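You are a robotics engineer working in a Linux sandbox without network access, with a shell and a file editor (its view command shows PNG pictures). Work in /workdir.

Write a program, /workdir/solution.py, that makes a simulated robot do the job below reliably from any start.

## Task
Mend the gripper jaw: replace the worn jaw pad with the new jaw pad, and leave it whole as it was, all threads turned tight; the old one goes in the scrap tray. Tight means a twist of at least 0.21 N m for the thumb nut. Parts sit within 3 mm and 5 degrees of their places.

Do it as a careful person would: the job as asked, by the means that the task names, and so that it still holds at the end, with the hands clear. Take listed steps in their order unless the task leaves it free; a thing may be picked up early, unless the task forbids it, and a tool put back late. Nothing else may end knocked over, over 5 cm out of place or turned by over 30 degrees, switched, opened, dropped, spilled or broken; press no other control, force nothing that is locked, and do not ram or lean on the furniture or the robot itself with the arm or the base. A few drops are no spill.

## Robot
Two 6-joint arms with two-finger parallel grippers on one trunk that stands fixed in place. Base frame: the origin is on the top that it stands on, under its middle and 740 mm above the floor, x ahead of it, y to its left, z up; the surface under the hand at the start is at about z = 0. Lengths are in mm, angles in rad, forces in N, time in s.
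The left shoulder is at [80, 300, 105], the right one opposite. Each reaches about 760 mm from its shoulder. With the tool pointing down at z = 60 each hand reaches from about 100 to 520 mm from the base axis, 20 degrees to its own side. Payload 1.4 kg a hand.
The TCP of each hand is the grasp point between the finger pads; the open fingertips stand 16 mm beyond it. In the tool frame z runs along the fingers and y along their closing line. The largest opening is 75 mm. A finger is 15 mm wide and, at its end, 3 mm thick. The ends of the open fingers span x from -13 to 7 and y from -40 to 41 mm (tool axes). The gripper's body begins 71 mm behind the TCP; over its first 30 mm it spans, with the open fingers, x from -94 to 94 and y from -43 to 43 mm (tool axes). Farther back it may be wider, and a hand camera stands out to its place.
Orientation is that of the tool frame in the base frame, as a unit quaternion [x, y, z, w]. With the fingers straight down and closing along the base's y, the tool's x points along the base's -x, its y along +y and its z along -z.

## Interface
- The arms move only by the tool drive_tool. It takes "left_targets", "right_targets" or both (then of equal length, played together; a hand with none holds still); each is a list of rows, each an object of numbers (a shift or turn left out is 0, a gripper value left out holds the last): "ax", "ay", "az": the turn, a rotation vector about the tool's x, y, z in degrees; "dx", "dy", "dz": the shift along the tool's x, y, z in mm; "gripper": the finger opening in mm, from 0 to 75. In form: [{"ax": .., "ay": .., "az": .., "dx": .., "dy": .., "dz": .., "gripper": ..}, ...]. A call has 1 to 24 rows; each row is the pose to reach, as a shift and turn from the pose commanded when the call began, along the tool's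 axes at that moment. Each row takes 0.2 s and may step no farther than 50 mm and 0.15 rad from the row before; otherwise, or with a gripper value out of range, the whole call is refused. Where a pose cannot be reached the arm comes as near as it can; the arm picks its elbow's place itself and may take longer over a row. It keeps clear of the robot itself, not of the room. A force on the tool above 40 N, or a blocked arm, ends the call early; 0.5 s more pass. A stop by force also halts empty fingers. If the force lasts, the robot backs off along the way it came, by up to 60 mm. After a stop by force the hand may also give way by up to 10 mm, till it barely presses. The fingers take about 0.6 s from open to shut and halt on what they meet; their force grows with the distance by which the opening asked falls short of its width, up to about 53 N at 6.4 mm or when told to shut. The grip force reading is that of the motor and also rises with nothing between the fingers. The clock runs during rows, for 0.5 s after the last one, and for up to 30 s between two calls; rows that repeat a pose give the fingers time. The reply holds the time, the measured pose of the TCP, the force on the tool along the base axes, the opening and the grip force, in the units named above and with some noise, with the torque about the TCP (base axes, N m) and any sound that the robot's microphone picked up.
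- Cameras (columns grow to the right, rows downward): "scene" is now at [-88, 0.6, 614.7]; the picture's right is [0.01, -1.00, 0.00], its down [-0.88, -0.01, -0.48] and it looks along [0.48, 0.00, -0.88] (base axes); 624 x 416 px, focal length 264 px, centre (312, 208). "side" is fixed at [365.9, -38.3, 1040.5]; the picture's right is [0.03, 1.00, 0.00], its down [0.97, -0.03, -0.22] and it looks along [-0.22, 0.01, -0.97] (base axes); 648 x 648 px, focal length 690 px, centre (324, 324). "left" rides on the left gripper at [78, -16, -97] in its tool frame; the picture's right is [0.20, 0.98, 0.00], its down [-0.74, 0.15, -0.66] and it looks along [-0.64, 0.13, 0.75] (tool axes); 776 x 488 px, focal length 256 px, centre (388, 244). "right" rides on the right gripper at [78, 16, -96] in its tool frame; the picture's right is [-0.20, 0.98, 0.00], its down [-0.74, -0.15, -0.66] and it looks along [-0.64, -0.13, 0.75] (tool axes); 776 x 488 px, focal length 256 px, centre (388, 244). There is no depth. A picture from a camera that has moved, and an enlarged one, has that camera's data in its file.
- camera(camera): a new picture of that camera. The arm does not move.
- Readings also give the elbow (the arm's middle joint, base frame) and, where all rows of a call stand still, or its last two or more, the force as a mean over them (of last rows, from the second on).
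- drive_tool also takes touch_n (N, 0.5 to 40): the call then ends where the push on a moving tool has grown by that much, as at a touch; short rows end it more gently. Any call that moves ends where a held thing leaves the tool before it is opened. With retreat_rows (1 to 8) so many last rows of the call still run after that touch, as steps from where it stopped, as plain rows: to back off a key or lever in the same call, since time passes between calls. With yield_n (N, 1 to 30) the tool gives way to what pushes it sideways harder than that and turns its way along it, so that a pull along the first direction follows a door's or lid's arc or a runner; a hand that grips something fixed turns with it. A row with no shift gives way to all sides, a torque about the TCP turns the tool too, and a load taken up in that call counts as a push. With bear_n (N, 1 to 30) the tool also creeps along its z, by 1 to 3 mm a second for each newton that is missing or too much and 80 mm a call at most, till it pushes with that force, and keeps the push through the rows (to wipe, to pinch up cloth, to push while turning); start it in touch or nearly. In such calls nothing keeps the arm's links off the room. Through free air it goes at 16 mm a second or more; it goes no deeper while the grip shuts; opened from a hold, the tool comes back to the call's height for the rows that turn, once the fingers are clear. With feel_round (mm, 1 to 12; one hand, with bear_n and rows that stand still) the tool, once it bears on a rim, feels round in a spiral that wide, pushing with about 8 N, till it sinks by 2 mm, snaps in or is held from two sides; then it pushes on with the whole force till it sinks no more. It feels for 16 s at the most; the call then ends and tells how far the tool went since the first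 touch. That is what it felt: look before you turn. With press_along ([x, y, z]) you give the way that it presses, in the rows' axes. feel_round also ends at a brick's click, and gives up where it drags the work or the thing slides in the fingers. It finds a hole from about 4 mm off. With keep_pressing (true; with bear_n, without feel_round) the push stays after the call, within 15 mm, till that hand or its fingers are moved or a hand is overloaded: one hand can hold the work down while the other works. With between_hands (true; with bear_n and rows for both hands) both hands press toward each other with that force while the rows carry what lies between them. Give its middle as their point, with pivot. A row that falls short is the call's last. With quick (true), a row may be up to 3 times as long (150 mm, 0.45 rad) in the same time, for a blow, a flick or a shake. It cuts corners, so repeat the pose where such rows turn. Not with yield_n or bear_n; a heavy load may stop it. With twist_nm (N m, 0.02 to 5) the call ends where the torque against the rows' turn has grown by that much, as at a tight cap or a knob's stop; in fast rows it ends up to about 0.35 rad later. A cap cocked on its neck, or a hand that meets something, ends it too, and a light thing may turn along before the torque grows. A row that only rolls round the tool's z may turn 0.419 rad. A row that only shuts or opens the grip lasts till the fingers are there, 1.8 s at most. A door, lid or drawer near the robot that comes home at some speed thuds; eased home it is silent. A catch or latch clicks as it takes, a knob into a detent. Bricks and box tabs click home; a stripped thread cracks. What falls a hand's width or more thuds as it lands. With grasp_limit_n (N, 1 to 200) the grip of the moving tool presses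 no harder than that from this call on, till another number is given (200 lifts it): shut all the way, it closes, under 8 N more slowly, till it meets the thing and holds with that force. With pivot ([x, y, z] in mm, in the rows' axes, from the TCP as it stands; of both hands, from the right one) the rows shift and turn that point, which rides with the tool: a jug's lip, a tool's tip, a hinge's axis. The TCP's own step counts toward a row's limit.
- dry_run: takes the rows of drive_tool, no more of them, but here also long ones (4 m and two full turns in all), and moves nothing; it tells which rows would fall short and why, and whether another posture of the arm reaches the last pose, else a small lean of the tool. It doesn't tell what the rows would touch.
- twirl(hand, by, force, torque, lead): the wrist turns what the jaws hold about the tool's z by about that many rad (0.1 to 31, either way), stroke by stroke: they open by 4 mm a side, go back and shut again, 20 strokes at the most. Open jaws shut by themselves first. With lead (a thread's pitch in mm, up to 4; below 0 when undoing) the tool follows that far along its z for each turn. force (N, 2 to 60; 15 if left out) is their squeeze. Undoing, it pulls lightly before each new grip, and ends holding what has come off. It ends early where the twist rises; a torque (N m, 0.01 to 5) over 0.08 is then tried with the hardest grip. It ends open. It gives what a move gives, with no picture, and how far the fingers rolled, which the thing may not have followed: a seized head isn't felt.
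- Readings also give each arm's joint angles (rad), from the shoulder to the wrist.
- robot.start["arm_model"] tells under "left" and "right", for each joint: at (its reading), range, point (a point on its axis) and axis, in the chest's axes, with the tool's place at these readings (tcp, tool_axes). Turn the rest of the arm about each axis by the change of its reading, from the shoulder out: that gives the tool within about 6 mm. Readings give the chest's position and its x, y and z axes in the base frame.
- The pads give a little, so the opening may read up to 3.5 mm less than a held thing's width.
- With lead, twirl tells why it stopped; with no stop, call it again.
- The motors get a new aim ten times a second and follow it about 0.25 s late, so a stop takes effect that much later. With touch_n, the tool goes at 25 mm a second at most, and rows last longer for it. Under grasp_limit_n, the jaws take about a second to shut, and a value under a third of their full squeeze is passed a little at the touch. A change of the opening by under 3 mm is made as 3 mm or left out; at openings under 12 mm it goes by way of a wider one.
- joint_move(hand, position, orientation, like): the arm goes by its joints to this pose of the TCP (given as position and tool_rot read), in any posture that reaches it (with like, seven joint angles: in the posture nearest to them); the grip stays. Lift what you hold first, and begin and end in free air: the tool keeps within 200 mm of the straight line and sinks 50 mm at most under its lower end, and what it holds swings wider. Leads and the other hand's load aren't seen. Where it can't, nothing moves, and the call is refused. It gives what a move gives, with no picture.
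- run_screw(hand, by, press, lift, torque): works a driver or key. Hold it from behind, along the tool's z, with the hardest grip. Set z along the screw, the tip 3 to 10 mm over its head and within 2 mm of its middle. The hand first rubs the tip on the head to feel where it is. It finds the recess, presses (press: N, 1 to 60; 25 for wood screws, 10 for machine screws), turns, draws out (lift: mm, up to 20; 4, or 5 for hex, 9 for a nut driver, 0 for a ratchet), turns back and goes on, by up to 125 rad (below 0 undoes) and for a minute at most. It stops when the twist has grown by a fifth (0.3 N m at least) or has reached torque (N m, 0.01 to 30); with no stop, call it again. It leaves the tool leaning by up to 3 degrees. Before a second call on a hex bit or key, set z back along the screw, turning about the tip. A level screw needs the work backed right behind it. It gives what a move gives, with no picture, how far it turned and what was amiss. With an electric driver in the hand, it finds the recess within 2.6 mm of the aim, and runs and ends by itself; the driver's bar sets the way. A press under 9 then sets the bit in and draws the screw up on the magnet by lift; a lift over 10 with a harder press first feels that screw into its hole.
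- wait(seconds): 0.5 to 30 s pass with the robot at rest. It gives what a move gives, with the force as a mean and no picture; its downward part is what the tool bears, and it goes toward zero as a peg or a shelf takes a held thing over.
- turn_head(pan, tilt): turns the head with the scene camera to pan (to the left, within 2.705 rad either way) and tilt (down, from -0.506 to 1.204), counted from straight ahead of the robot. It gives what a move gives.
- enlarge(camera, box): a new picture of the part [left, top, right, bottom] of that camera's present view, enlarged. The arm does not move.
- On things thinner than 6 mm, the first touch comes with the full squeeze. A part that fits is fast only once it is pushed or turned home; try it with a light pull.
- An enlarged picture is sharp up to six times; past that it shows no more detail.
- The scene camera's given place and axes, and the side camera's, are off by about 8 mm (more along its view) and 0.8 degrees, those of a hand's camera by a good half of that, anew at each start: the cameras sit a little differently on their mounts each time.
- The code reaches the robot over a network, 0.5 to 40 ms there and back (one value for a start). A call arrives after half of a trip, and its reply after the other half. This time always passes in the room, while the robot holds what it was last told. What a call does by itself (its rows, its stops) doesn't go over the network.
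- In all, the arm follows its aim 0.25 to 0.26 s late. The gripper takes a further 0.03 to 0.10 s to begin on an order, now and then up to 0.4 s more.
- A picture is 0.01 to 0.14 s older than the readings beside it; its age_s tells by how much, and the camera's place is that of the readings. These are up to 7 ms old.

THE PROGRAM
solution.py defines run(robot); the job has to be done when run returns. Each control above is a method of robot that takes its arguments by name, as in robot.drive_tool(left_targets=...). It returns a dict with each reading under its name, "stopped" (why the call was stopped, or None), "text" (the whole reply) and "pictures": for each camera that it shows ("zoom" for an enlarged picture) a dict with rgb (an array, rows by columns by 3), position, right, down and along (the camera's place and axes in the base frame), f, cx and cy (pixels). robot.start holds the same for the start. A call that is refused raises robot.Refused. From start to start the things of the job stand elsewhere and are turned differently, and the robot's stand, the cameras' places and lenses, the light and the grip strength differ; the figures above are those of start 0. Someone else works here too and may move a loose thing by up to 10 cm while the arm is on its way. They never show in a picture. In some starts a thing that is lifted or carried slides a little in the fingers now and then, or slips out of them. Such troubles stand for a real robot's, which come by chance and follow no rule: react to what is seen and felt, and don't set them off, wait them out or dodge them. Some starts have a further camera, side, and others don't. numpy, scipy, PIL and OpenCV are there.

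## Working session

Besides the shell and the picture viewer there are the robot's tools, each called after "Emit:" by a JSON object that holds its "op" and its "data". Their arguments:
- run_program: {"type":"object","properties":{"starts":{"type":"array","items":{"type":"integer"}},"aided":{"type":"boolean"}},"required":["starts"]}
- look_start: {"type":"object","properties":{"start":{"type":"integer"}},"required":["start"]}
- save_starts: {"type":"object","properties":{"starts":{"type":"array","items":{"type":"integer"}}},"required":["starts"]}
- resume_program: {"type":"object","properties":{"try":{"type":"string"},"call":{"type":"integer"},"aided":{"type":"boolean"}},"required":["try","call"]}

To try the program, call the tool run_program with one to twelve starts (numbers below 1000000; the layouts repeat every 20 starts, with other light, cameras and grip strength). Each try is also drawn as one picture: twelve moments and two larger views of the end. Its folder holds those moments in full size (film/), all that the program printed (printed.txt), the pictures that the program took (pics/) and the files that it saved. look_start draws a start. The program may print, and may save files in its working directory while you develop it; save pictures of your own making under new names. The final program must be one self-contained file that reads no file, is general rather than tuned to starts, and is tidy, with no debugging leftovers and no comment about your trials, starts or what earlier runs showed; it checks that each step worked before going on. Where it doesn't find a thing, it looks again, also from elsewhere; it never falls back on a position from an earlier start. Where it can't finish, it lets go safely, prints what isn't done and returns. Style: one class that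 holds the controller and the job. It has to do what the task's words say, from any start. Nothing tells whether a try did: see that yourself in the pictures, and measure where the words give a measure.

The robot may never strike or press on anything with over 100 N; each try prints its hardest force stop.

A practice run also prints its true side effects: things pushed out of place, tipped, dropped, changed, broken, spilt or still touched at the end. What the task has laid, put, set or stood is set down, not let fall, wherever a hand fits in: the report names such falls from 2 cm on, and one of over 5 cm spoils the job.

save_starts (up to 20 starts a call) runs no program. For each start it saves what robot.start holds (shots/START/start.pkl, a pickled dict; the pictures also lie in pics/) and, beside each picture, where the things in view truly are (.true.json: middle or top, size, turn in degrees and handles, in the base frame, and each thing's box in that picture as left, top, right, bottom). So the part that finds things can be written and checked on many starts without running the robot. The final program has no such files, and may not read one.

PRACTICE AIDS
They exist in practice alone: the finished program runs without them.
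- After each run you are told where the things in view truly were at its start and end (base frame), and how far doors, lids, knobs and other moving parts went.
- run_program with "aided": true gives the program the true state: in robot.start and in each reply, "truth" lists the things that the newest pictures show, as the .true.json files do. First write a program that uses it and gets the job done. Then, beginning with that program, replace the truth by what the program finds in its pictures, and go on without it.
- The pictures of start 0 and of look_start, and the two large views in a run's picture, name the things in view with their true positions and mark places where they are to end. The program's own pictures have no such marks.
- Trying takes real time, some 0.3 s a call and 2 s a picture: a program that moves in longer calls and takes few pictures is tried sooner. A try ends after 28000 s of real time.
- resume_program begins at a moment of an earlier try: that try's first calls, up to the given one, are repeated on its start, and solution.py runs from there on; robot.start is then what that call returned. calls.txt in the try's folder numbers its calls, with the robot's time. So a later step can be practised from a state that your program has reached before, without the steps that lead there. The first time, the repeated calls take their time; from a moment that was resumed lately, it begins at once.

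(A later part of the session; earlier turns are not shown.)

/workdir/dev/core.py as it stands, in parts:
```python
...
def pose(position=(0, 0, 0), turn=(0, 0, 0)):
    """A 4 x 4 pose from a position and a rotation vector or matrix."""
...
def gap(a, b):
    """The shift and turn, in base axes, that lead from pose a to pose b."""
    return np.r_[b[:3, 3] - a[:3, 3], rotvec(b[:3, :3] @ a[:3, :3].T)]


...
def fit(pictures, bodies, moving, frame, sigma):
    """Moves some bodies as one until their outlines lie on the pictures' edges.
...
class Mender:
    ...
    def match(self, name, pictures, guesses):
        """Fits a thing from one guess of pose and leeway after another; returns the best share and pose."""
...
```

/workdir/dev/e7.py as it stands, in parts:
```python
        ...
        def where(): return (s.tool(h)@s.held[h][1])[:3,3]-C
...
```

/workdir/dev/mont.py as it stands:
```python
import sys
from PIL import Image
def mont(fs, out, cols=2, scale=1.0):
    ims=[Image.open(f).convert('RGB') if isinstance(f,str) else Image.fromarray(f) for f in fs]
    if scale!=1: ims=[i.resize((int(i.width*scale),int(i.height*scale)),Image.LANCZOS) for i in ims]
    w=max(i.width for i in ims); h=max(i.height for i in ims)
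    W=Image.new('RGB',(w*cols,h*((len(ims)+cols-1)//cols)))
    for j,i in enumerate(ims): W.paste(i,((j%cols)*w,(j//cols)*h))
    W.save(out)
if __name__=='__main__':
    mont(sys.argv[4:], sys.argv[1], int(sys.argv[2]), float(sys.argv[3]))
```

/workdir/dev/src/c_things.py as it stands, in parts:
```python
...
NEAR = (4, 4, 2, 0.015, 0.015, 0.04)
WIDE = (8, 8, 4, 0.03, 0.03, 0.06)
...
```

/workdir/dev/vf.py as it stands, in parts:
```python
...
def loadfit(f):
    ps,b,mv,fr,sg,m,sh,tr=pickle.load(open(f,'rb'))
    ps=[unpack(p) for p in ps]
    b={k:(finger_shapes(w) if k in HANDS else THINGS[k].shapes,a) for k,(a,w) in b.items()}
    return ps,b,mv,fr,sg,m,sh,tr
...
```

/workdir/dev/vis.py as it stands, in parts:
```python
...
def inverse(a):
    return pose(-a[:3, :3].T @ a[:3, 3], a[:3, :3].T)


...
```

```bash
cd /workdir/runs; for k in 406 409 401; do echo == $k; grep -v -E 'likely|weigh|fit fixture' 043_start$k/log.txt | grep -B9 -A3 -E '!!!!.*(stopped|cut short)' | cut -c1-260; done
```

```text
== 406
255 t426 grip<grip_nut<unscrew r x1 {'grasp_limit_n': 200, 'g': 0} at [ 312.53 -170.85   69.61] yaw 110 sl 0 F [0.6, 0.0, -0.2] M [0.0, 0.1, 0.06] w 26.9 
256 t431 stroke<unscrew<take r x24  at [ 311.93 -170.86   70.01] yaw -56 sl 0 F [0.5, 0.1, -1.2] M [0.06, -0.04, -0.02] w 26.9 
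257 t433 line<unscrew<take r x6 {'touch_n': 9} at [ 312.04 -170.99   79.51] yaw -56 sl 0 F [-0.8, -0.3, -2.9] M [0.04, -0.03, -0.01] w 26.9 
258 t434 rise<take<move r x1  at [ 312.71 -169.99   89.65] yaw -56 sl 0 F [0.8, -0.1, -2.5] M [0.04, -0.07, -0.01] w 26.9 
      [260:1] check_hold fit right nut share 0.89 moved [0.06 0.29 0.24] [-1.14 -0.73 -0.  ] centre [ 313.19 -168.81   81.3 ] tilt 1 [-0.78  0.88] yaw -146.6 TRUE ([301.0, -168.0, 82.0], 67.0, 0)
261 dry_run every row is in reach
262 t439 cruise<bring<bring r x21  at [ 233.   -259.44   90.44] yaw 151 sl 2 F [4.1, 1.8, 0.5] M [-0.04, 0.03, 0.08] w 26.9 
      [264:1] check_hold fit right nut share 0.83 moved [-0.16 -0.16 -0.02] [0.22 0.35 0.  ] centre [ 232.47 -259.75   81.58] tilt 0 [-0.34  0.21] yaw 60.7 TRUE ([220.0, -258.0, 83.0], -85.0, 2)
265 t443 line<settle<hover r x3 {'touch_n': 15} at [ 225.23 -259.95   41.36] yaw 150 sl 1 F [0.8, -0.2, -0.5] M [-0.01, 0.0, 0.03] w 0.0 stopped in row 3 (right hand): the held thing left the tool; the commanded pose is now the measured one
!!!! mishap right nut the right nut was stopped on its way down
#### mishap at call 265
266 t444 grip<release<draw_back r x1 {'grasp_limit_n': 200, 'g': 44} at [ 225.43 -260.05   41.37] yaw 150 sl 1 F [0.4, 0.5, -0.2] M [0.03, -0.02, -0.02] w 44.2 
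267 t447 rise<draw_back<recover r x3 {'touch_n': 15} at [ 225.73 -260.67   94.86] yaw 150 sl 2 F [-0.1, -1.0, -1.6] M [-0.02, -0.06, -0.02] w 44.2 
== 409
356 t544 line<settle<approach l x1 {'touch_n': 20} at [288.39 123.7   52.59] yaw 91 sl 20 F [1.6, -0.3, 0.5] M [0.01, 0.04, -0.03] w 45.5 
357 t546 grip<pick<take l x1 {'grasp_limit_n': 35, 'g': 0} at [289.29 123.33  52.85] yaw 91 sl 20 F [1.8, -0.3, 0.4] M [-0.05, 0.02, -0.02] w 28.5 
358 t547 rise<take<move l x2  at [287.79 124.97  85.83] yaw 91 sl 20 F [-4.3, 2.5, -3.7] M [-0.03, -0.06, 0.0] w 28.5 
359 t548 rise<take<move l x1  at [286.8  124.66  90.81] yaw 91 sl 20 F [1.1, -0.1, -3.1] M [-0.01, -0.06, -0.02] w 28.5 
      [361:1] check_hold fit worn pad share 0.95 moved [ 0.02 -3.7  -0.68] [0.27 0.01 0.04] centre [286.96 118.66  80.82] tilt 1 [ 0.69 -0.99] yaw 1.0 TRUE ([297.0, 121.0, 80.0], -90.0, 1)
362 t551 cruise<bring<bring l x11  at [ 304.4  -165.55   98.26] yaw 91 sl 21 F [-1.3, 3.8, -2.0] M [-0.07, -0.02, -0.08] w 28.5 
      [364:2] refit fit tray share 0.96 moved [ 3.83 -6.1  11.73] [-1.35 -0.45  0.12] centre [ 308.62 -178.24   28.87] tilt 1 [-0.45  1.35] yaw 1.0 TRUE ([310.0, -170.0, 18.0], -90.0, 0)
      [366:2] check_hold fit worn pad share 0.95 moved [-0.04  0.07  0.03] [0.06 0.03 0.03] centre [ 304.49 -171.65   88.75] tilt 1 [-0.23  0.52] yaw 0.8 TRUE ([307.0, -167.0, 83.0], -90.0, 1)
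367 t554 line<settle<hover l x2 {'touch_n': 15} at [ 307.36 -167.5    58.08] yaw 91 sl 20 F [-1.0, 1.4, -1.4] M [-0.01, -0.01, 0.0] w 28.5 stopped in row 2 (left hand): the force on the tool changed by as much as was asked; the commanded pose now lies on the r
!!!! mishap worn pad the worn pad was stopped on its way down
#### mishap at call 367
368 t556 rise<draw_back<recover l x2 {'touch_n': 15} at [ 307.96 -166.91   89.73] yaw 91 sl 21 F [0.9, -0.8, -1.1] M [0.05, -0.01, 0.01] w 28.5 
369 t561 cruise<rest<draw_back l x23  at [277.36 372.34 114.91] yaw -166 sl 4 F [1.0, -1.2, 0.6] M [0.08, 0.0, -0.06] w 28.5 
== 401
257 t433 line<settle<grip_nut r x1  at [302.21 -71.72  68.27] yaw 127 sl 1 F [-0.7, -1.2, -0.8] M [0.02, -0.02, 0.0] w 44.0 
258 t434 line<settle<grip_nut r x1  at [302.31 -71.03  68.76] yaw 127 sl 0 F [-0.5, -0.5, -0.2] M [0.01, 0.01, 0.04] w 44.0 
259 t435 grip<grip_nut<unscrew r x1 {'grasp_limit_n': 200, 'g': 0} at [302.23 -70.93  70.45] yaw 127 sl 1 F [0.8, -0.2, 0.1] M [0.08, 0.01, 0.0] w 26.5 
260 t440 stroke<unscrew<take r x24  at [304.26 -72.27  71.86] yaw -40 sl 0 F [1.4, 1.6, 2.5] M [0.03, 0.01, -0.06] w 26.5 
261 t442 line<unscrew<take r x6 {'touch_n': 9} at [304.27 -71.77  78.81] yaw -40 sl 0 F [0.8, -0.1, -2.2] M [0.0, -0.03, 0.0] w 26.5 
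262 t443 rise<take<move r x1  at [304.58 -71.66  89.66] yaw -40 sl 0 F [0.9, 0.6, -1.8] M [0.05, -0.07, -0.06] w 26.5 
      [264:1] check_hold fit right nut share 0.84 moved [-0.82  0.94 -1.04] [-0.73 -0.82  0.01] centre [303.38 -68.73  79.48] tilt 1 [-0.24  0.98] yaw -130.5 TRUE ([300.0, -68.0, 80.0], 63.0, 1)
265 dry_run every row is in reach
266 t446 cruise<bring<bring r x15  at [ 236.56 -130.11   91.47] yaw -115 sl 1 F [-0.6, 1.0, -0.2] M [-0.02, 0.04, 0.02] w 0.0 stopped in row 11 (right hand): the held thing left the tool; the commanded pose is now the measured one
!!!! mishap right nut the way with the right nut was cut short
#### mishap at call 266
267 t447 grip<release<draw_back r x1 {'grasp_limit_n': 200, 'g': 44} at [ 236.86 -130.4    91.47] yaw -115 sl 1 F [-2.7, -1.0, -1.8] M [0.02, -0.06, 0.0] w 43.5 
268 t448 rise<draw_back<recover r x1 {'touch_n': 15} at [ 237.45 -130.32   95.64] yaw -115 sl 1 F [-0.3, -0.5, -1.3] M [0.02, -0.03, 0.02] w 43.5 
```

View /workdir/runs/043_start409/film.png

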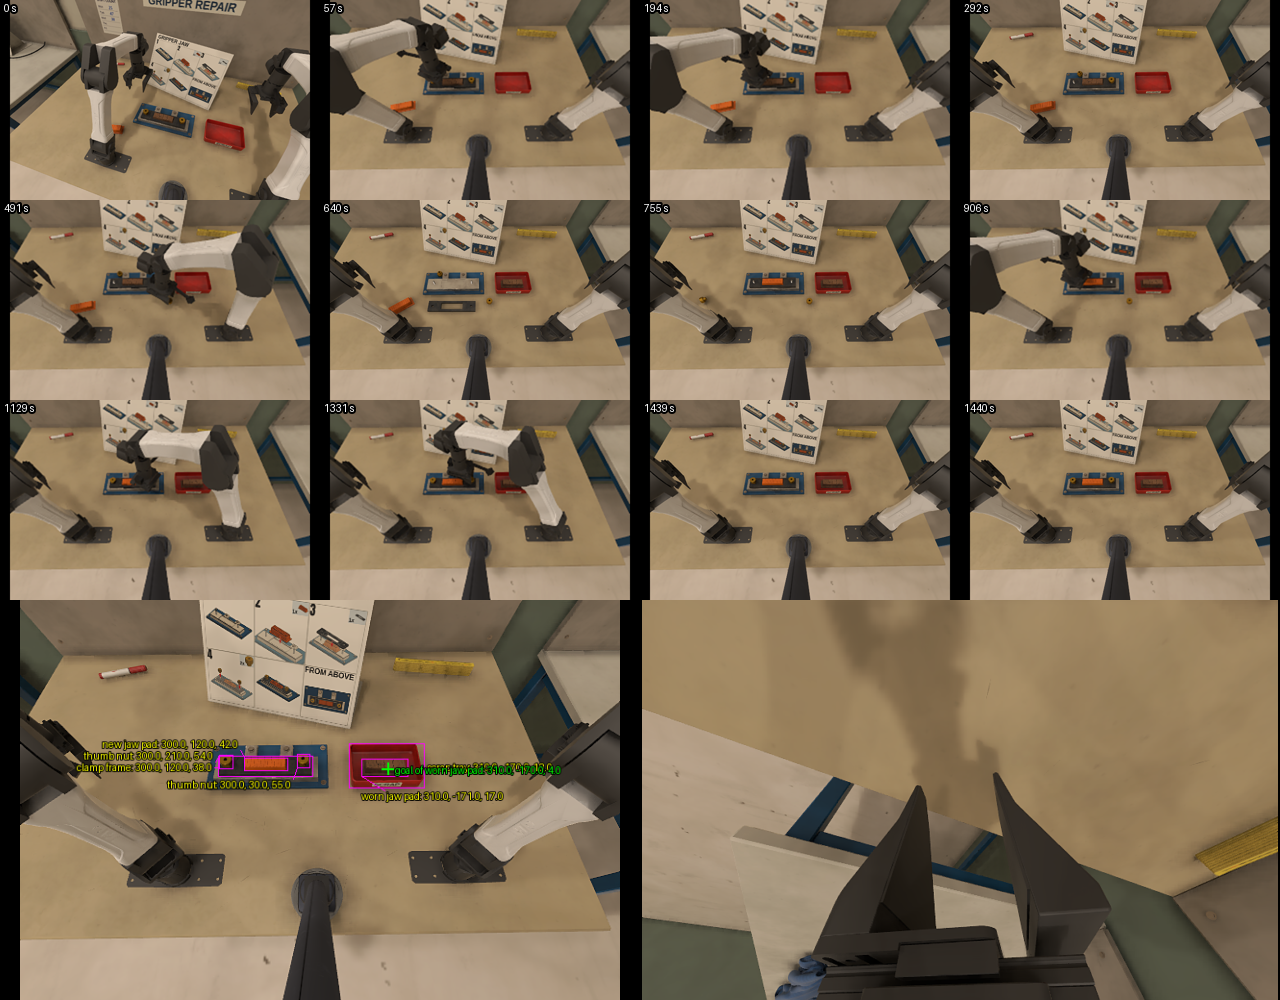

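```bash
cd /workdir/runs; grep -v -E 'likely|weigh|fit fixture' 043_start406/log.txt | grep -B10 -A8 -E 'stopped in row.*(above|40|N)' | grep -v 'twist_nm' | cut -c1-330 | head -60; echo; grep -h -o -E 'stopped in row [0-9]+ \([a-z ]+\): [^;]*' 043_*/log.txt | sed 's/row [0-9]* ([a-z ]*)//' | sort | uniq -c; grep -v -E 'likely|weigh|fit fixture' 043_start409/log.txt | awk '/^37[0-9] /{f=1} /move new pad/{f=0} f' | cut -c1-230 | head -30
```

```text
295 t484 cruise<approach<approach r x24  at [ 307.2  -109.53   98.37] yaw -95 sl 9 F [-2.7, -2.1, -2.7] M [0.0, -0.05, -0.04] w 69.1 
296 t485 cruise<approach<approach r x1  at [311.5  -85.17  96.98] yaw -90 sl 10 F [-2.4, -2.8, -1.5] M [0.02, -0.05, 0.03] w 69.1 
      [298:1] refit fit frame share 0.80 moved [-0.46  1.55 -0.17] [-0.09  0.03  0.2 ] centre [311.1  -79.26  37.83] tilt 0 [0.03 0.09] yaw 0.6 TRUE ([300.0, -80.0, 38.0], -90.0, 0)
299 t486 line<settle<approach r x1 {'touch_n': 20} at [311.74 -85.39  77.05] yaw -89 sl 10 F [0.5, -0.4, 0.8] M [-0.02, 0.03, -0.02] w 69.1 
      [301:1] refit fit frame share 0.79 moved [0.09 0.23 0.19] [-0.06  0.    0.11] centre [311.19 -79.03  38.02] tilt 0 [0.03 0.15] yaw 0.7 TRUE ([300.0, -80.0, 38.0], -90.0, 0)
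302 t488 line<settle<approach r x2 {'touch_n': 20} at [311.33 -82.14  52.33] yaw -89 sl 10 F [-0.2, -0.4, 0.7] M [-0.06, 0.0, -0.01] w 69.1 
      [304:1] refit fit frame share 0.80 moved [0.03 0.4  0.09] [-0.03  0.03  0.  ] centre [311.22 -78.63  38.1 ] tilt 0 [0.06 0.17] yaw 0.7 TRUE ([300.0, -80.0, 38.0], -90.0, 0)
305 t489 line<settle<approach r x1 {'touch_n': 20} at [311.16 -82.11  51.27] yaw -89 sl 10 F [-1.0, -0.5, 1.2] M [-0.05, 0.03, -0.01] w 69.1 
306 t490 line<settle<approach r x1 {'touch_n': 20} at [311.06 -82.3   50.31] yaw -89 sl 10 F [-0.5, -0.7, -0.6] M [-0.08, -0.02, 0.01] w 69.1 
307 t491 line<settle<approach r x1 {'touch_n': 20} at [311.44 -80.98  50.38] yaw -89 sl 10 F [-4.1, -4.1, -1.0] M [0.01, -0.02, 0.01] w 69.1 
308 t492 grip<pick<take r x1 {'grasp_limit_n': 200, 'g': 0} at [313.22 -81.99  50.53] yaw -90 sl 10 F [-3.6, -2.9, 0.3] M [0.04, -0.17, -0.05] w 51.6 stops so far: 1, the hardest at 40 N | stopped in row 1 (right hand): the force on the tool passed its limit at 40 N (the readings are from after the stop); the commanded pose is n
309 t493 grip<deepen<pick r x1 {'grasp_limit_n': 200, 'g': 55.6} at [313.   -81.36  50.83] yaw -89 sl 10 F [-0.8, -0.7, -0.3] M [0.0, -0.06, 0.01] w 55.7 stops so far: 1, the hardest at 40 N
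310 t494 line<deepen<pick r x1  at [313.1  -81.35  50.45] yaw -89 sl 10 F [1.0, 0.6, 5.0] M [0.0, -0.11, 0.04] w 55.4 stops so far: 1, the hardest at 40 N
311 t495 grip<deepen<pick r x1 {'grasp_limit_n': 200, 'g': 0} at [312.97 -80.8   50.46] yaw -89 sl 10 F [2.2, 1.0, 4.8] M [-0.2, 0.16, 0.02] w 51.6 stops so far: 1, the hardest at 40 N
312 t496 rise<take<move r x2  at [312.33 -81.11  73.37] yaw -89 sl 9 F [-5.0, -4.2, -4.1] M [0.05, -0.08, 0.04] w 51.6 stops so far: 1, the hardest at 40 N
313 t496 rise<take<move r x1  at [313.27 -81.17  86.12] yaw -90 sl 9 F [-1.9, -2.4, -4.6] M [0.05, -0.05, -0.04] w 51.6 stops so far: 1, the hardest at 40 N
      [315:1] check_hold fit frame share 0.95 moved [ 0.16 -2.26  0.36] [ 0.19  0.01 -0.19] centre [313.09 -80.47  74.02] tilt 2 [1.39 0.69] yaw 0.5 TRUE ([301.0, -79.0, 73.0], -90.0, 1)
316 dry_run every row is in reach
317 t499 cruise<bring<bring r x5  at [ 198.01 -100.92   90.59] yaw -90 sl 10 F [3.8, 2.5, -0.5] M [0.04, 0.02, 0.1] w 51.6 stops so far: 1, the hardest at 40 N

      5 stopped in : it sank and bears again, or is held from two sides
     31 stopped in : the force on the tool changed by as much as was asked
      1 stopped in : the force on the tool passed its limit at 40 N (the readings are from after the stop)
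      4 stopped in : the held thing left the tool
     24 stopped in : the torque grew by the amount asked
370 t563 cruise<rest<draw_back l x6  at [201.3  468.01 114.82] yaw -130 sl 0 F [-0.4, -2.9, -3.3] M [0.12, 0.01, 0.06] w 28.5 
      [372:0] search fit tray share 0.91 moved [ -1.75   5.85 -14.73] [ 1.09 -0.17 -0.2 ] centre [ 306.82 -172.71   14.15] tilt 1 [-0.62  0.25] yaw 0.8 TRUE ([310.0, -170.0, 18.0], -90.0, 0)
      [372:1] search fit tray share 0.90 moved [ 0.41 -0.11 -0.54] [ 0.2  -0.19  0.11] centre [ 307.17 -172.88   13.61] tilt 1 [-0.81  0.06] yaw 0.9 TRUE ([310.0, -170.0, 18.0], -90.0, 0)
>>>> review ['tray'] unseen []
#### move worn pad in the tray at call 372
      [374:2] check_hold fit worn pad share 0.94 moved [ 0.06  0.07 -0.17] [ 0.06 -0.06  0.04] centre [202.75 469.79 103.58] tilt 21 [13.06 15.53] yaw 140.2 TRUE ([219.0, 472.0, 103.0], 49.0, 21)
375 t569 cruise<bring<bring l x24  at [281.21 -26.6  111.22] yaw 104 sl 16 F [-3.3, 5.9, -4.6] M [-0.02, 0.0, -0.03] w 28.5 
376 t571 cruise<bring<bring l x6  at [ 302.44 -151.92  105.97] yaw 92 sl 19 F [-1.8, 3.6, -0.2] M [-0.08, -0.06, 0.06] w 28.5 left hand out of reach, approached as far as the arm can: row 5 (row 5: joint 4 at its end (1 is at the 
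      [378:2] refit fit tray share 0.76 moved [ 1.01 -1.    4.4 ] [-0.02  0.61  0.14] centre [ 306.25 -172.98   21.54] tilt 1 [0.61 0.02] yaw 1.0 TRUE ([310.0, -170.0, 18.0], -90.0, 0)
      [380:2] check_hold fit worn pad share 0.94 moved [-0.04  0.18  0.13] [0.1  0.03 0.03] centre [ 302.58 -157.63   96.23] tilt 2 [ 0.4 -1.6] yaw 2.2 TRUE ([305.0, -154.0, 92.0], -89.0, 1)
381 t574 line<settle<hover l x3 {'touch_n': 15} at [ 305.45 -168.86   48.21] yaw 91 sl 21 F [0.5, -2.0, -1.3] M [0.03, -0.01, 0.02] w 28.5 
382 t575 line<settle<hover l x1 {'touch_n': 15} at [ 306.04 -166.18   40.96] yaw 91 sl 20 F [2.8, -4.7, -0.7] M [0.03, 0.02, 0.03] w 28.5 
383 t576 line<settle<hover l x1 {'touch_n': 15} at [ 306.82 -168.14   48.8 ] yaw 91 sl 21 F [-2.0, 2.7, -1.5] M [-0.02, 0.0, 0.02] w 28.5 
384 t577 line<settle<hover l x1 {'touch_n': 15} at [ 306.27 -167.1    43.93] yaw 91 sl 21 F [1.5, -2.0, -1.0] M [0.03, 0.0, 0.04] w 28.5 
      [386:2] check_hold fit worn pad share 0.95 moved [-0.08  0.05  0.09] [-0.05  0.03  0.01] centre [ 306.14 -173.02   34.45] tilt 1 [0.78 0.06] yaw 0.7 TRUE ([310.0, -171.0, 30.0], -90.0, 0)
387 t579 press<set_down<discard l x7 {'bear_n': 3, 'press_along': [0.35446794543129084, 0.013034006299790917, 0.9349773207631809]} at [ 306.29 -167.13   29.99] yaw 91 sl 21 F [3.1, -5.9, 3.6] M [0.27, -0.03, 0.05] w 28.5 
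388 t581 press<set_down<discard l x7 {'bear_n': 3, 'press_along': [0.35153075030272746, 0.0132887206833413, 0.9360820164356336]} at [ 306.14 -166.96   29.92] yaw 91 sl 21 F [0.6, -1.0, 3.2] M [0.22, 0.05, 0.03] w 28.5 
389 t582 grip<release<let_go l x1 {'grasp_limit_n': 200, 'g': 46} at [ 306.76 -168.91   28.54] yaw 91 sl 22 F [-0.3, -0.8, 1.0] M [0.08, -0.07, 0.05] w 45.5 
390 t583 rise<move<move l x2  at [ 307.49 -170.36   57.06] yaw 91 sl 22 F [2.3, -3.3, 1.0] M [-0.02, 0.03, -0.04] w 45.5 
      [392:2] refit fit worn pad share 1.00 moved [-0.46  0.28 -0.09] [ 0.61  0.53 -0.22] centre [ 305.61 -172.67   20.41] tilt 1 [ 0.98 -0.09] yaw 0.5 TRUE ([310.0, -171.0, 17.0], -90.0, 0)
```

```bash
cd /workdir/dev; cat > fs.py <<'E'
import glob,random,sys
from vf import *
random.seed(1); rng=np.random.default_rng(0)
for kind in ('frame','new_pad'):
    fs=glob.glob(f'/workdir/runs/043_*/fit_*_{kind}.pkl'); random.shuffle(fs); T=[];F=[]
    for f in fs:
        ps,b,mv,fr,sg,m,sh,tr=loadfit(f)
        if tuple(sg)!=WIDE or len(ps)!=2 or ps[0]['f']>290: continue
        T.append(sh); row=[]
        for dy in (-90,-60,-40,-25,25,40,60,90):
            d=m@fr@pose((rng.normal(0,5),dy,0))@inverse(fr)
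            b2={k:(s,d@x if k in mv else x) for k,(s,x) in b.items()}
            mm,s2,_=fit(ps,b2,mv,d@fr,WIDE); row.append(f'{s2:.2f}/{int(np.linalg.norm(gap(m@fr,mm@d@fr)[:3])):3d}')
        print(kind,f'{sh:.2f} |',' '.join(row))
        if len(T)>7: break
E
python fs.py
```

```text
frame 0.67 | 0.41/ 89 0.50/ 60 0.65/  0 0.66/  0 0.67/  0 0.49/ 40 0.39/ 56 0.34/ 99
frame 0.72 | 0.41/ 89 0.53/ 60 0.73/  0 0.72/  0 0.53/ 25 0.55/ 40 0.50/ 45 0.40/ 99
frame 0.86 | 0.49/ 79 0.54/ 51 0.57/ 36 0.85/  0 0.88/  0 0.88/  0 0.72/ 60 0.61/ 90
frame 0.91 | 0.45/ 81 0.55/ 49 0.61/ 32 0.90/  0 0.90/  0 0.90/  0 0.75/ 60 0.60/ 89
frame 0.92 | 0.50/ 80 0.54/ 54 0.60/ 41 0.92/  0 0.92/  0 0.92/  0 0.77/ 59 0.64/ 89
frame 0.93 | 0.45/ 80 0.52/ 62 0.61/ 41 0.93/  0 0.93/  0 0.93/  0 0.69/ 60 0.58/ 90
frame 0.79 | 0.67/ 60 0.67/ 60 0.79/  0 0.78/  0 0.79/  0 0.53/ 39 0.50/ 46 0.36/ 99
frame 0.75 | 0.65/ 99 0.71/ 60 0.76/  0 0.76/  0 0.77/  0 0.54/ 43 0.52/ 56 0.46/ 99
new_pad 0.98 | 0.39/ 91 0.56/ 54 0.61/ 45 0.98/  0 0.99/  0 0.89/ 38 0.86/ 57 0.79/ 93
new_pad 1.00 | 0.62/ 79 0.73/ 46 0.97/  0 0.97/  0 0.98/  0 0.61/ 36 0.51/ 54 0.33/ 83
new_pad 0.98 | 0.30/ 91 0.49/ 63 0.62/ 35 0.99/  0 0.99/  0 0.99/  0 0.76/ 46 0.57/ 97
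new_pad 1.00 | 0.48/ 92 0.69/ 56 1.00/  0 1.00/  0 1.00/  0 0.66/ 46 0.60/ 64 0.40/ 91
new_pad 1.00 | 0.49/101 0.66/ 64 1.00/  0 1.00/  0 1.00/  0 0.72/ 38 0.65/ 56 0.47/ 84
new_pad 1.00 | 0.41/ 86 0.57/ 59 0.67/ 40 1.00/  0 1.00/  0 0.76/ 22 0.75/ 46 0.41/105
new_pad 0.99 | 0.34/ 92 0.55/ 61 0.66/ 43 0.97/  0 0.97/  0 0.68/ 38 0.62/ 65 0.47/ 96
new_pad 0.99 | 0.31/ 91 0.55/ 54 0.60/ 36 0.98/  0 0.99/  0 0.99/  0 0.67/ 54 0.60/ 79
```

```bash
cd /workdir/dev; cat > fs2.py <<'E'
import glob,random,sys,core
from vf import *
random.seed(2); rng=np.random.default_rng(0)
last={}
_fine=core.fine_step
def fine(slope, match, strength, state, sigma):
    index = np.arange(len(slope))
    peak = (strength[:, 1:-1] >= strength[:, :-2]) & (strength[:, 1:-1] > strength[:, 2:])
    worth = peak * match[:, 1:-1] * np.sqrt(strength[:, 1:-1]) * np.exp(-np.arange(-5, 6) ** 2 / 40)
    at = worth.argmax(1) + 1
    before, top, after = (strength[index, at + k] for k in (-1, 0, 1))
    offset = at - 6 + np.clip(0.5 * (before - after) / np.minimum(before - 2 * top + after, -1e-6), -1, 1)
    trust = np.where((worth.max(1) > 0) & (match[index, at] > 0.15), np.minimum(2 * match[index, at], 1), 0)
    r=_fine(slope, match, strength, state, sigma)
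    found = (trust > 0) & (np.abs(offset - slope @ r[0]) < 2)
    w=slope[:,1]**2/(slope[:,:3]**2).sum(1)
    last['y']=(found*w).sum()/max(w.sum(),1e-6); last['n']=w.sum()
    return r
core.fine_step=fine
for kind in ('frame','new_pad'):
  for want in (WIDE,NEAR):
    fs=glob.glob(f'/workdir/runs/043_*/fit_*_{kind}.pkl')+glob.glob(f'/workdir/runs/036_*/fit_*_{kind}.pkl'); random.shuffle(fs); T=[];F=[]
    for f in fs:
        ps,b,mv,fr,sg,m,sh,tr=loadfit(f)
        if tuple(sg)!=want or len(ps)!=2 or ps[0]['f']>290 or sh<0.45 or ps[0]['pose'][2,3]>400 or fr[2,3]>25: continue
        _,s,_=core.fit(ps,b,mv,fr,want); T.append((round(last['y'],2),round(s,2),int(last['n'])))
        if len(T)<25:
          for dy in rng.uniform(25,90,2)*[1,-1]:
            d=m@fr@pose((rng.normal(0,2),dy,0))@inverse(fr)
            b2={k:(s,d@x if k in mv else x) for k,(s,x) in b.items()}
            mm,s2,_=core.fit(ps,b2,mv,d@fr,want); e=int(np.linalg.norm(gap(m@fr,mm@d@fr)[:3]))
            if e>10 and s2>0.45: F.append((round(last['y'],2),round(s2,2),int(last['n']),e))
        if len(T)>70: break
    f=lambda L:' '.join('/'.join(map(str,x)) for x in L)
    print(kind,want[0],len(T),'true',f(sorted(T)[:10]),'\n   false',len(F),f(sorted(F)[::-1][:14]))
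E
time python fs2.py
```

```text
frame 8 30 true 0.57/0.78/55 0.66/0.66/52 0.66/0.67/53 0.66/0.87/51 0.68/0.9/54 0.7/0.8/53 0.72/0.57/51 0.72/0.63/50 0.73/0.66/51 0.73/0.68/51 
   false 35 0.34/0.71/44/60 0.34/0.7/41/60 0.34/0.53/42/60 0.34/0.52/43/61 0.33/0.48/40/61 0.32/0.52/41/61 0.31/0.7/42/60 0.3/0.66/37/60 0.3/0.64/99/40 0.3/0.53/40/62 0.26/0.66/97/39 0.24/0.55/92/40 0.23/0.72/41/60 0.22/0.48/89/40
frame 4 71 true 0.02/0.58/52 0.04/0.72/47 0.26/0.57/43 0.4/0.49/40 0.42/0.63/43 0.42/0.88/44 0.46/0.68/56 0.47/0.73/48 0.56/0.51/40 0.56/0.52/39 
   false 40 0.56/0.79/56/19 0.38/0.56/59/19 0.29/0.73/43/58 0.29/0.61/42/59 0.29/0.59/44/60 0.26/0.56/36/59 0.23/0.77/29/58 0.23/0.74/27/57 0.18/0.76/40/59 0.18/0.73/28/58 0.1/0.74/37/58 0.09/0.73/55/35 0.08/0.57/105/46 0.06/0.6/84/50
new_pad 8 69 true 0.36/0.83/69 0.37/0.62/59 0.42/0.74/73 0.56/0.72/61 0.57/0.89/71 0.57/0.9/70 0.62/0.8/61 0.63/0.83/73 0.7/0.78/74 0.74/0.95/61 
   false 33 0.67/0.52/46/99 0.65/0.78/28/45 0.61/0.75/40/37 0.57/0.76/28/46 0.57/0.72/41/31 0.57/0.65/40/80 0.55/0.57/37/61 0.54/0.71/62/93 0.54/0.62/41/50 0.53/0.62/36/79 0.5/0.79/20/38 0.47/0.63/38/79 0.45/0.47/30/77 0.43/0.54/45/87
new_pad 4 71 true 0.42/0.72/74 0.53/0.85/87 0.61/0.73/71 0.61/0.88/75 0.62/0.82/74 0.63/0.75/90 0.63/0.77/85 0.66/0.86/71 0.68/0.86/85 0.69/0.81/74 
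   false 40 0.73/0.8/27/38 0.69/0.75/50/32 0.67/0.69/33/78 0.66/0.55/33/33 0.64/0.76/19/62 0.63/0.66/37/78 0.61/0.66/34/62 0.58/0.88/52/63 0.56/0.62/24/61 0.55/0.68/39/28 0.55/0.68/32/63 0.55/0.45/27/83 0.54/0.61/49/87 0.52/0.58/42/87
real	0m47.546s
user	1m25.106s
sys	0m1.681s
```

```bash
cd /workdir/dev; cat > fs3.py <<'E'
import glob,random,sys,core
from vf import *
random.seed(2); rng=np.random.default_rng(0)
def f1(ps,b,mv,fr,d,sg):
    d=fr@pose(d)@inverse(fr); b2={k:(s,d@x if k in mv else x) for k,(s,x) in b.items()}
    mm,s2,_=core.fit(ps,b2,mv,d@fr,sg); return s2, (inverse(fr)@mm@d@fr)[:3,3]
for kind in ('frame','new_pad','worn_pad','tray'):
  for want in (WIDE,NEAR):
    fs=glob.glob(f'/workdir/runs/043_*/fit_*_{kind}.pkl')+glob.glob(f'/workdir/runs/036_*/fit_*_{kind}.pkl'); random.shuffle(fs); T=[];F=[]
    for f in fs:
        ps,b,mv,fr,sg,m,sh,tr=loadfit(f)
        if tuple(sg)!=want or len(ps)!=2 or ps[0]['f']>290 or sh<0.45 or ps[0]['pose'][2,3]>400 or fr[2,3]>25: continue
        s,p=f1(ps,b,mv,fr,(0,0,0),want)
        alt=[f1(ps,b,mv,fr,(0,y,0),WIDE) for y in (40,-40,80,-80)]
        T.append((round(max([a for a,q in alt if np.linalg.norm(q-p)>12]+[0])-s,2),round(s,2)))
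        if len(T)<14:
          for dy in rng.uniform(20,100,2)*[1,-1]:
            dx=rng.normal(0,3); s1,p1=f1(ps,b,mv,fr,(dx,dy,0),want)
            if np.linalg.norm(p1-p)>10 and s1>0.45:
                alt=[f1(ps,b,mv,fr,(dx,dy+y,0),WIDE) for y in (40,-40,80,-80)]; s2,p2=max(alt,key=lambda x:x[0])
                F.append((round(s2-s1,2),round(s1,2),int(dy),int(np.linalg.norm(p2-p))))
        if len(T)>50: break
    f=lambda L:' '.join('/'.join(map(str,x)) for x in L)
    print(kind,want[0],len(T),'true',f(sorted(T)[::-1][:8]),'\n   false',len(F),f(sorted(F)[:12]),flush=True)
E
time OMP_NUM_THREADS=1 OPENBLAS_NUM_THREADS=1 python fs3.py
```

```text
frame 8 30 true -0.07/0.78 -0.1/0.74 -0.11/0.8 -0.12/0.79 -0.12/0.63 -0.13/0.66 -0.14/0.79 -0.14/0.72 
   false 13 0.08/0.7/-77/0 0.09/0.66/-45/0 0.11/0.68/-63/0 0.14/0.73/63/0 0.15/0.53/-86/0 0.16/0.7/74/0 0.16/0.76/69/0 0.19/0.73/70/0 0.25/0.69/58/0 0.27/0.65/-41/0 0.35/0.51/-94/0 0.35/0.57/-50/0
frame 4 51 true 0.41/0.58 0.28/0.72 0.01/0.49 -0.01/0.57 -0.02/0.63 -0.03/0.72 -0.04/0.68 -0.04/0.66 
   false 23 0.02/0.56/-56/1 0.09/0.71/55/0 0.1/0.75/56/0 0.11/0.53/43/0 0.13/0.46/95/1 0.13/0.55/-82/159 0.17/0.77/52/0 0.18/0.51/-73/154 0.19/0.61/-96/179 0.19/0.73/49/0 0.21/0.72/-24/0 0.24/0.54/98/0
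new_pad 8 51 true -0.08/0.83 -0.1/0.98 -0.11/0.98 -0.11/0.62 -0.12/0.98 -0.14/0.74 -0.15/0.9 -0.2/0.96 
   false 16 0.13/0.85/53/0 0.19/0.58/55/0 0.25/0.74/49/0 0.27/0.71/64/0 0.28/0.7/49/0 0.28/0.71/76/0 0.35/0.62/31/0 0.35/0.65/-53/0 0.37/0.6/-52/0 0.49/0.49/87/0 0.49/0.51/-61/0 0.5/0.48/-84/0
new_pad 4 51 true -0.09/0.73 -0.13/0.95 -0.14/0.81 -0.17/1.0 -0.18/0.72 -0.19/0.98 -0.19/0.95 -0.19/0.69 
   false 17 0.21/0.78/-50/0 0.24/0.51/65/0 0.25/0.75/79/0 0.28/0.67/73/0 0.28/0.71/25/0 0.28/0.71/62/0 0.29/0.69/-66/0 0.29/0.7/24/0 0.32/0.58/-64/0 0.33/0.51/-45/0 0.34/0.49/67/0 0.35/0.6/84/0
worn_pad 8 0 true  
   false 0 
worn_pad 4 16 true -0.06/0.43 -0.07/0.45 -0.12/0.47 -0.14/0.98 -0.24/0.93 -0.25/0.92 -0.25/0.88 -0.27/0.96 
   false 10 0.23/0.66/-25/0 0.24/0.67/-25/0 0.27/0.66/51/0 0.29/0.63/-35/0 0.32/0.57/25/0 0.32/0.66/51/1 0.37/0.51/53/0 0.4/0.59/-60/0 0.47/0.52/56/0 0.49/0.46/58/0
tray 8 27 true 0.06/0.75 0.01/0.77 -0.06/0.91 -0.07/0.84 -0.09/0.97 -0.1/0.95 -0.1/0.95 -0.12/0.96 
   false 11 0.06/0.72/-89/36 0.1/0.69/-99/46 0.11/0.74/-65/0 0.12/0.73/-80/0 0.16/0.69/98/18 0.18/0.79/-65/0 0.19/0.8/-60/0 0.26/0.71/88/0 0.27/0.7/66/0 0.29/0.68/85/0 0.31/0.64/-48/0
tray 4 0 true  
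   false 0 
real	2m2.542s
user	1m59.947s
sys	0m2.282s
```

```bash
cd /workdir/runs; grep -H -E 'refit fit frame share 0.(58|72) ' 043_*/log.txt 036_*/log.txt | grep -v ' 3[6-9]\.[0-9 ]*\] tilt' | cut -c1-230
```

```text
043_start400/log.txt:      [417:1] refit fit frame share 0.72 moved [-0.15 -0.31  1.13] [-0.1   0.16  0.09] centre [159.25  -0.99   7.3 ] tilt 0 [0.5  0.03] yaw -0.2 TRUE ([156.0, 3.0, 5.0], -90.0, 0)
043_start400/log.txt:      [426:1] refit fit frame share 0.58 moved [ 0.22  0.65 -0.91] [-0.08  0.18  0.18] centre [159.69   0.32   5.27] tilt 1 [0.8  0.02] yaw -0.2 TRUE ([156.0, 3.0, 5.0], -90.0, 0)
043_start403/log.txt:      [427:1] refit fit frame share 0.72 moved [-0.02  0.15  0.79] [-0.27  0.33 -0.01] centre [159.08  -0.31   6.7 ] tilt 0 [0.14 0.23] yaw -0.3 TRUE ([154.0, 1.0, 5.0], -90.0, 0)
043_start405/log.txt:      [474:1] refit fit frame share 0.58 moved [-3.47  1.42 -0.8 ] [ 0.03 -0.21 -0.03] centre [137.08  21.5    5.57] tilt 0 [-0.01 -0.03] yaw 0.1 TRUE ([148.0, 80.0, 5.0], -91.0, 0)
043_start405/log.txt:      [477:1] refit fit frame share 0.72 moved [-0.17  7.22 -0.55] [-0.16 -0.54 -0.25] centre [136.91  28.72   5.02] tilt 1 [-0.54  0.13] yaw -0.1 TRUE ([148.0, 80.0, 5.0], -91.0, 0)
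036_start300/log.txt:      [910:1] refit fit frame share 0.58 moved [ 0.    0.8  -1.22] [ 0.45  0.17 -0.12] centre [158.51   1.26   6.16] tilt 0 [-0.06  0.22] yaw -6.0 TRUE ([156.0, 4.0, 5.0], -96.0, 0)
```

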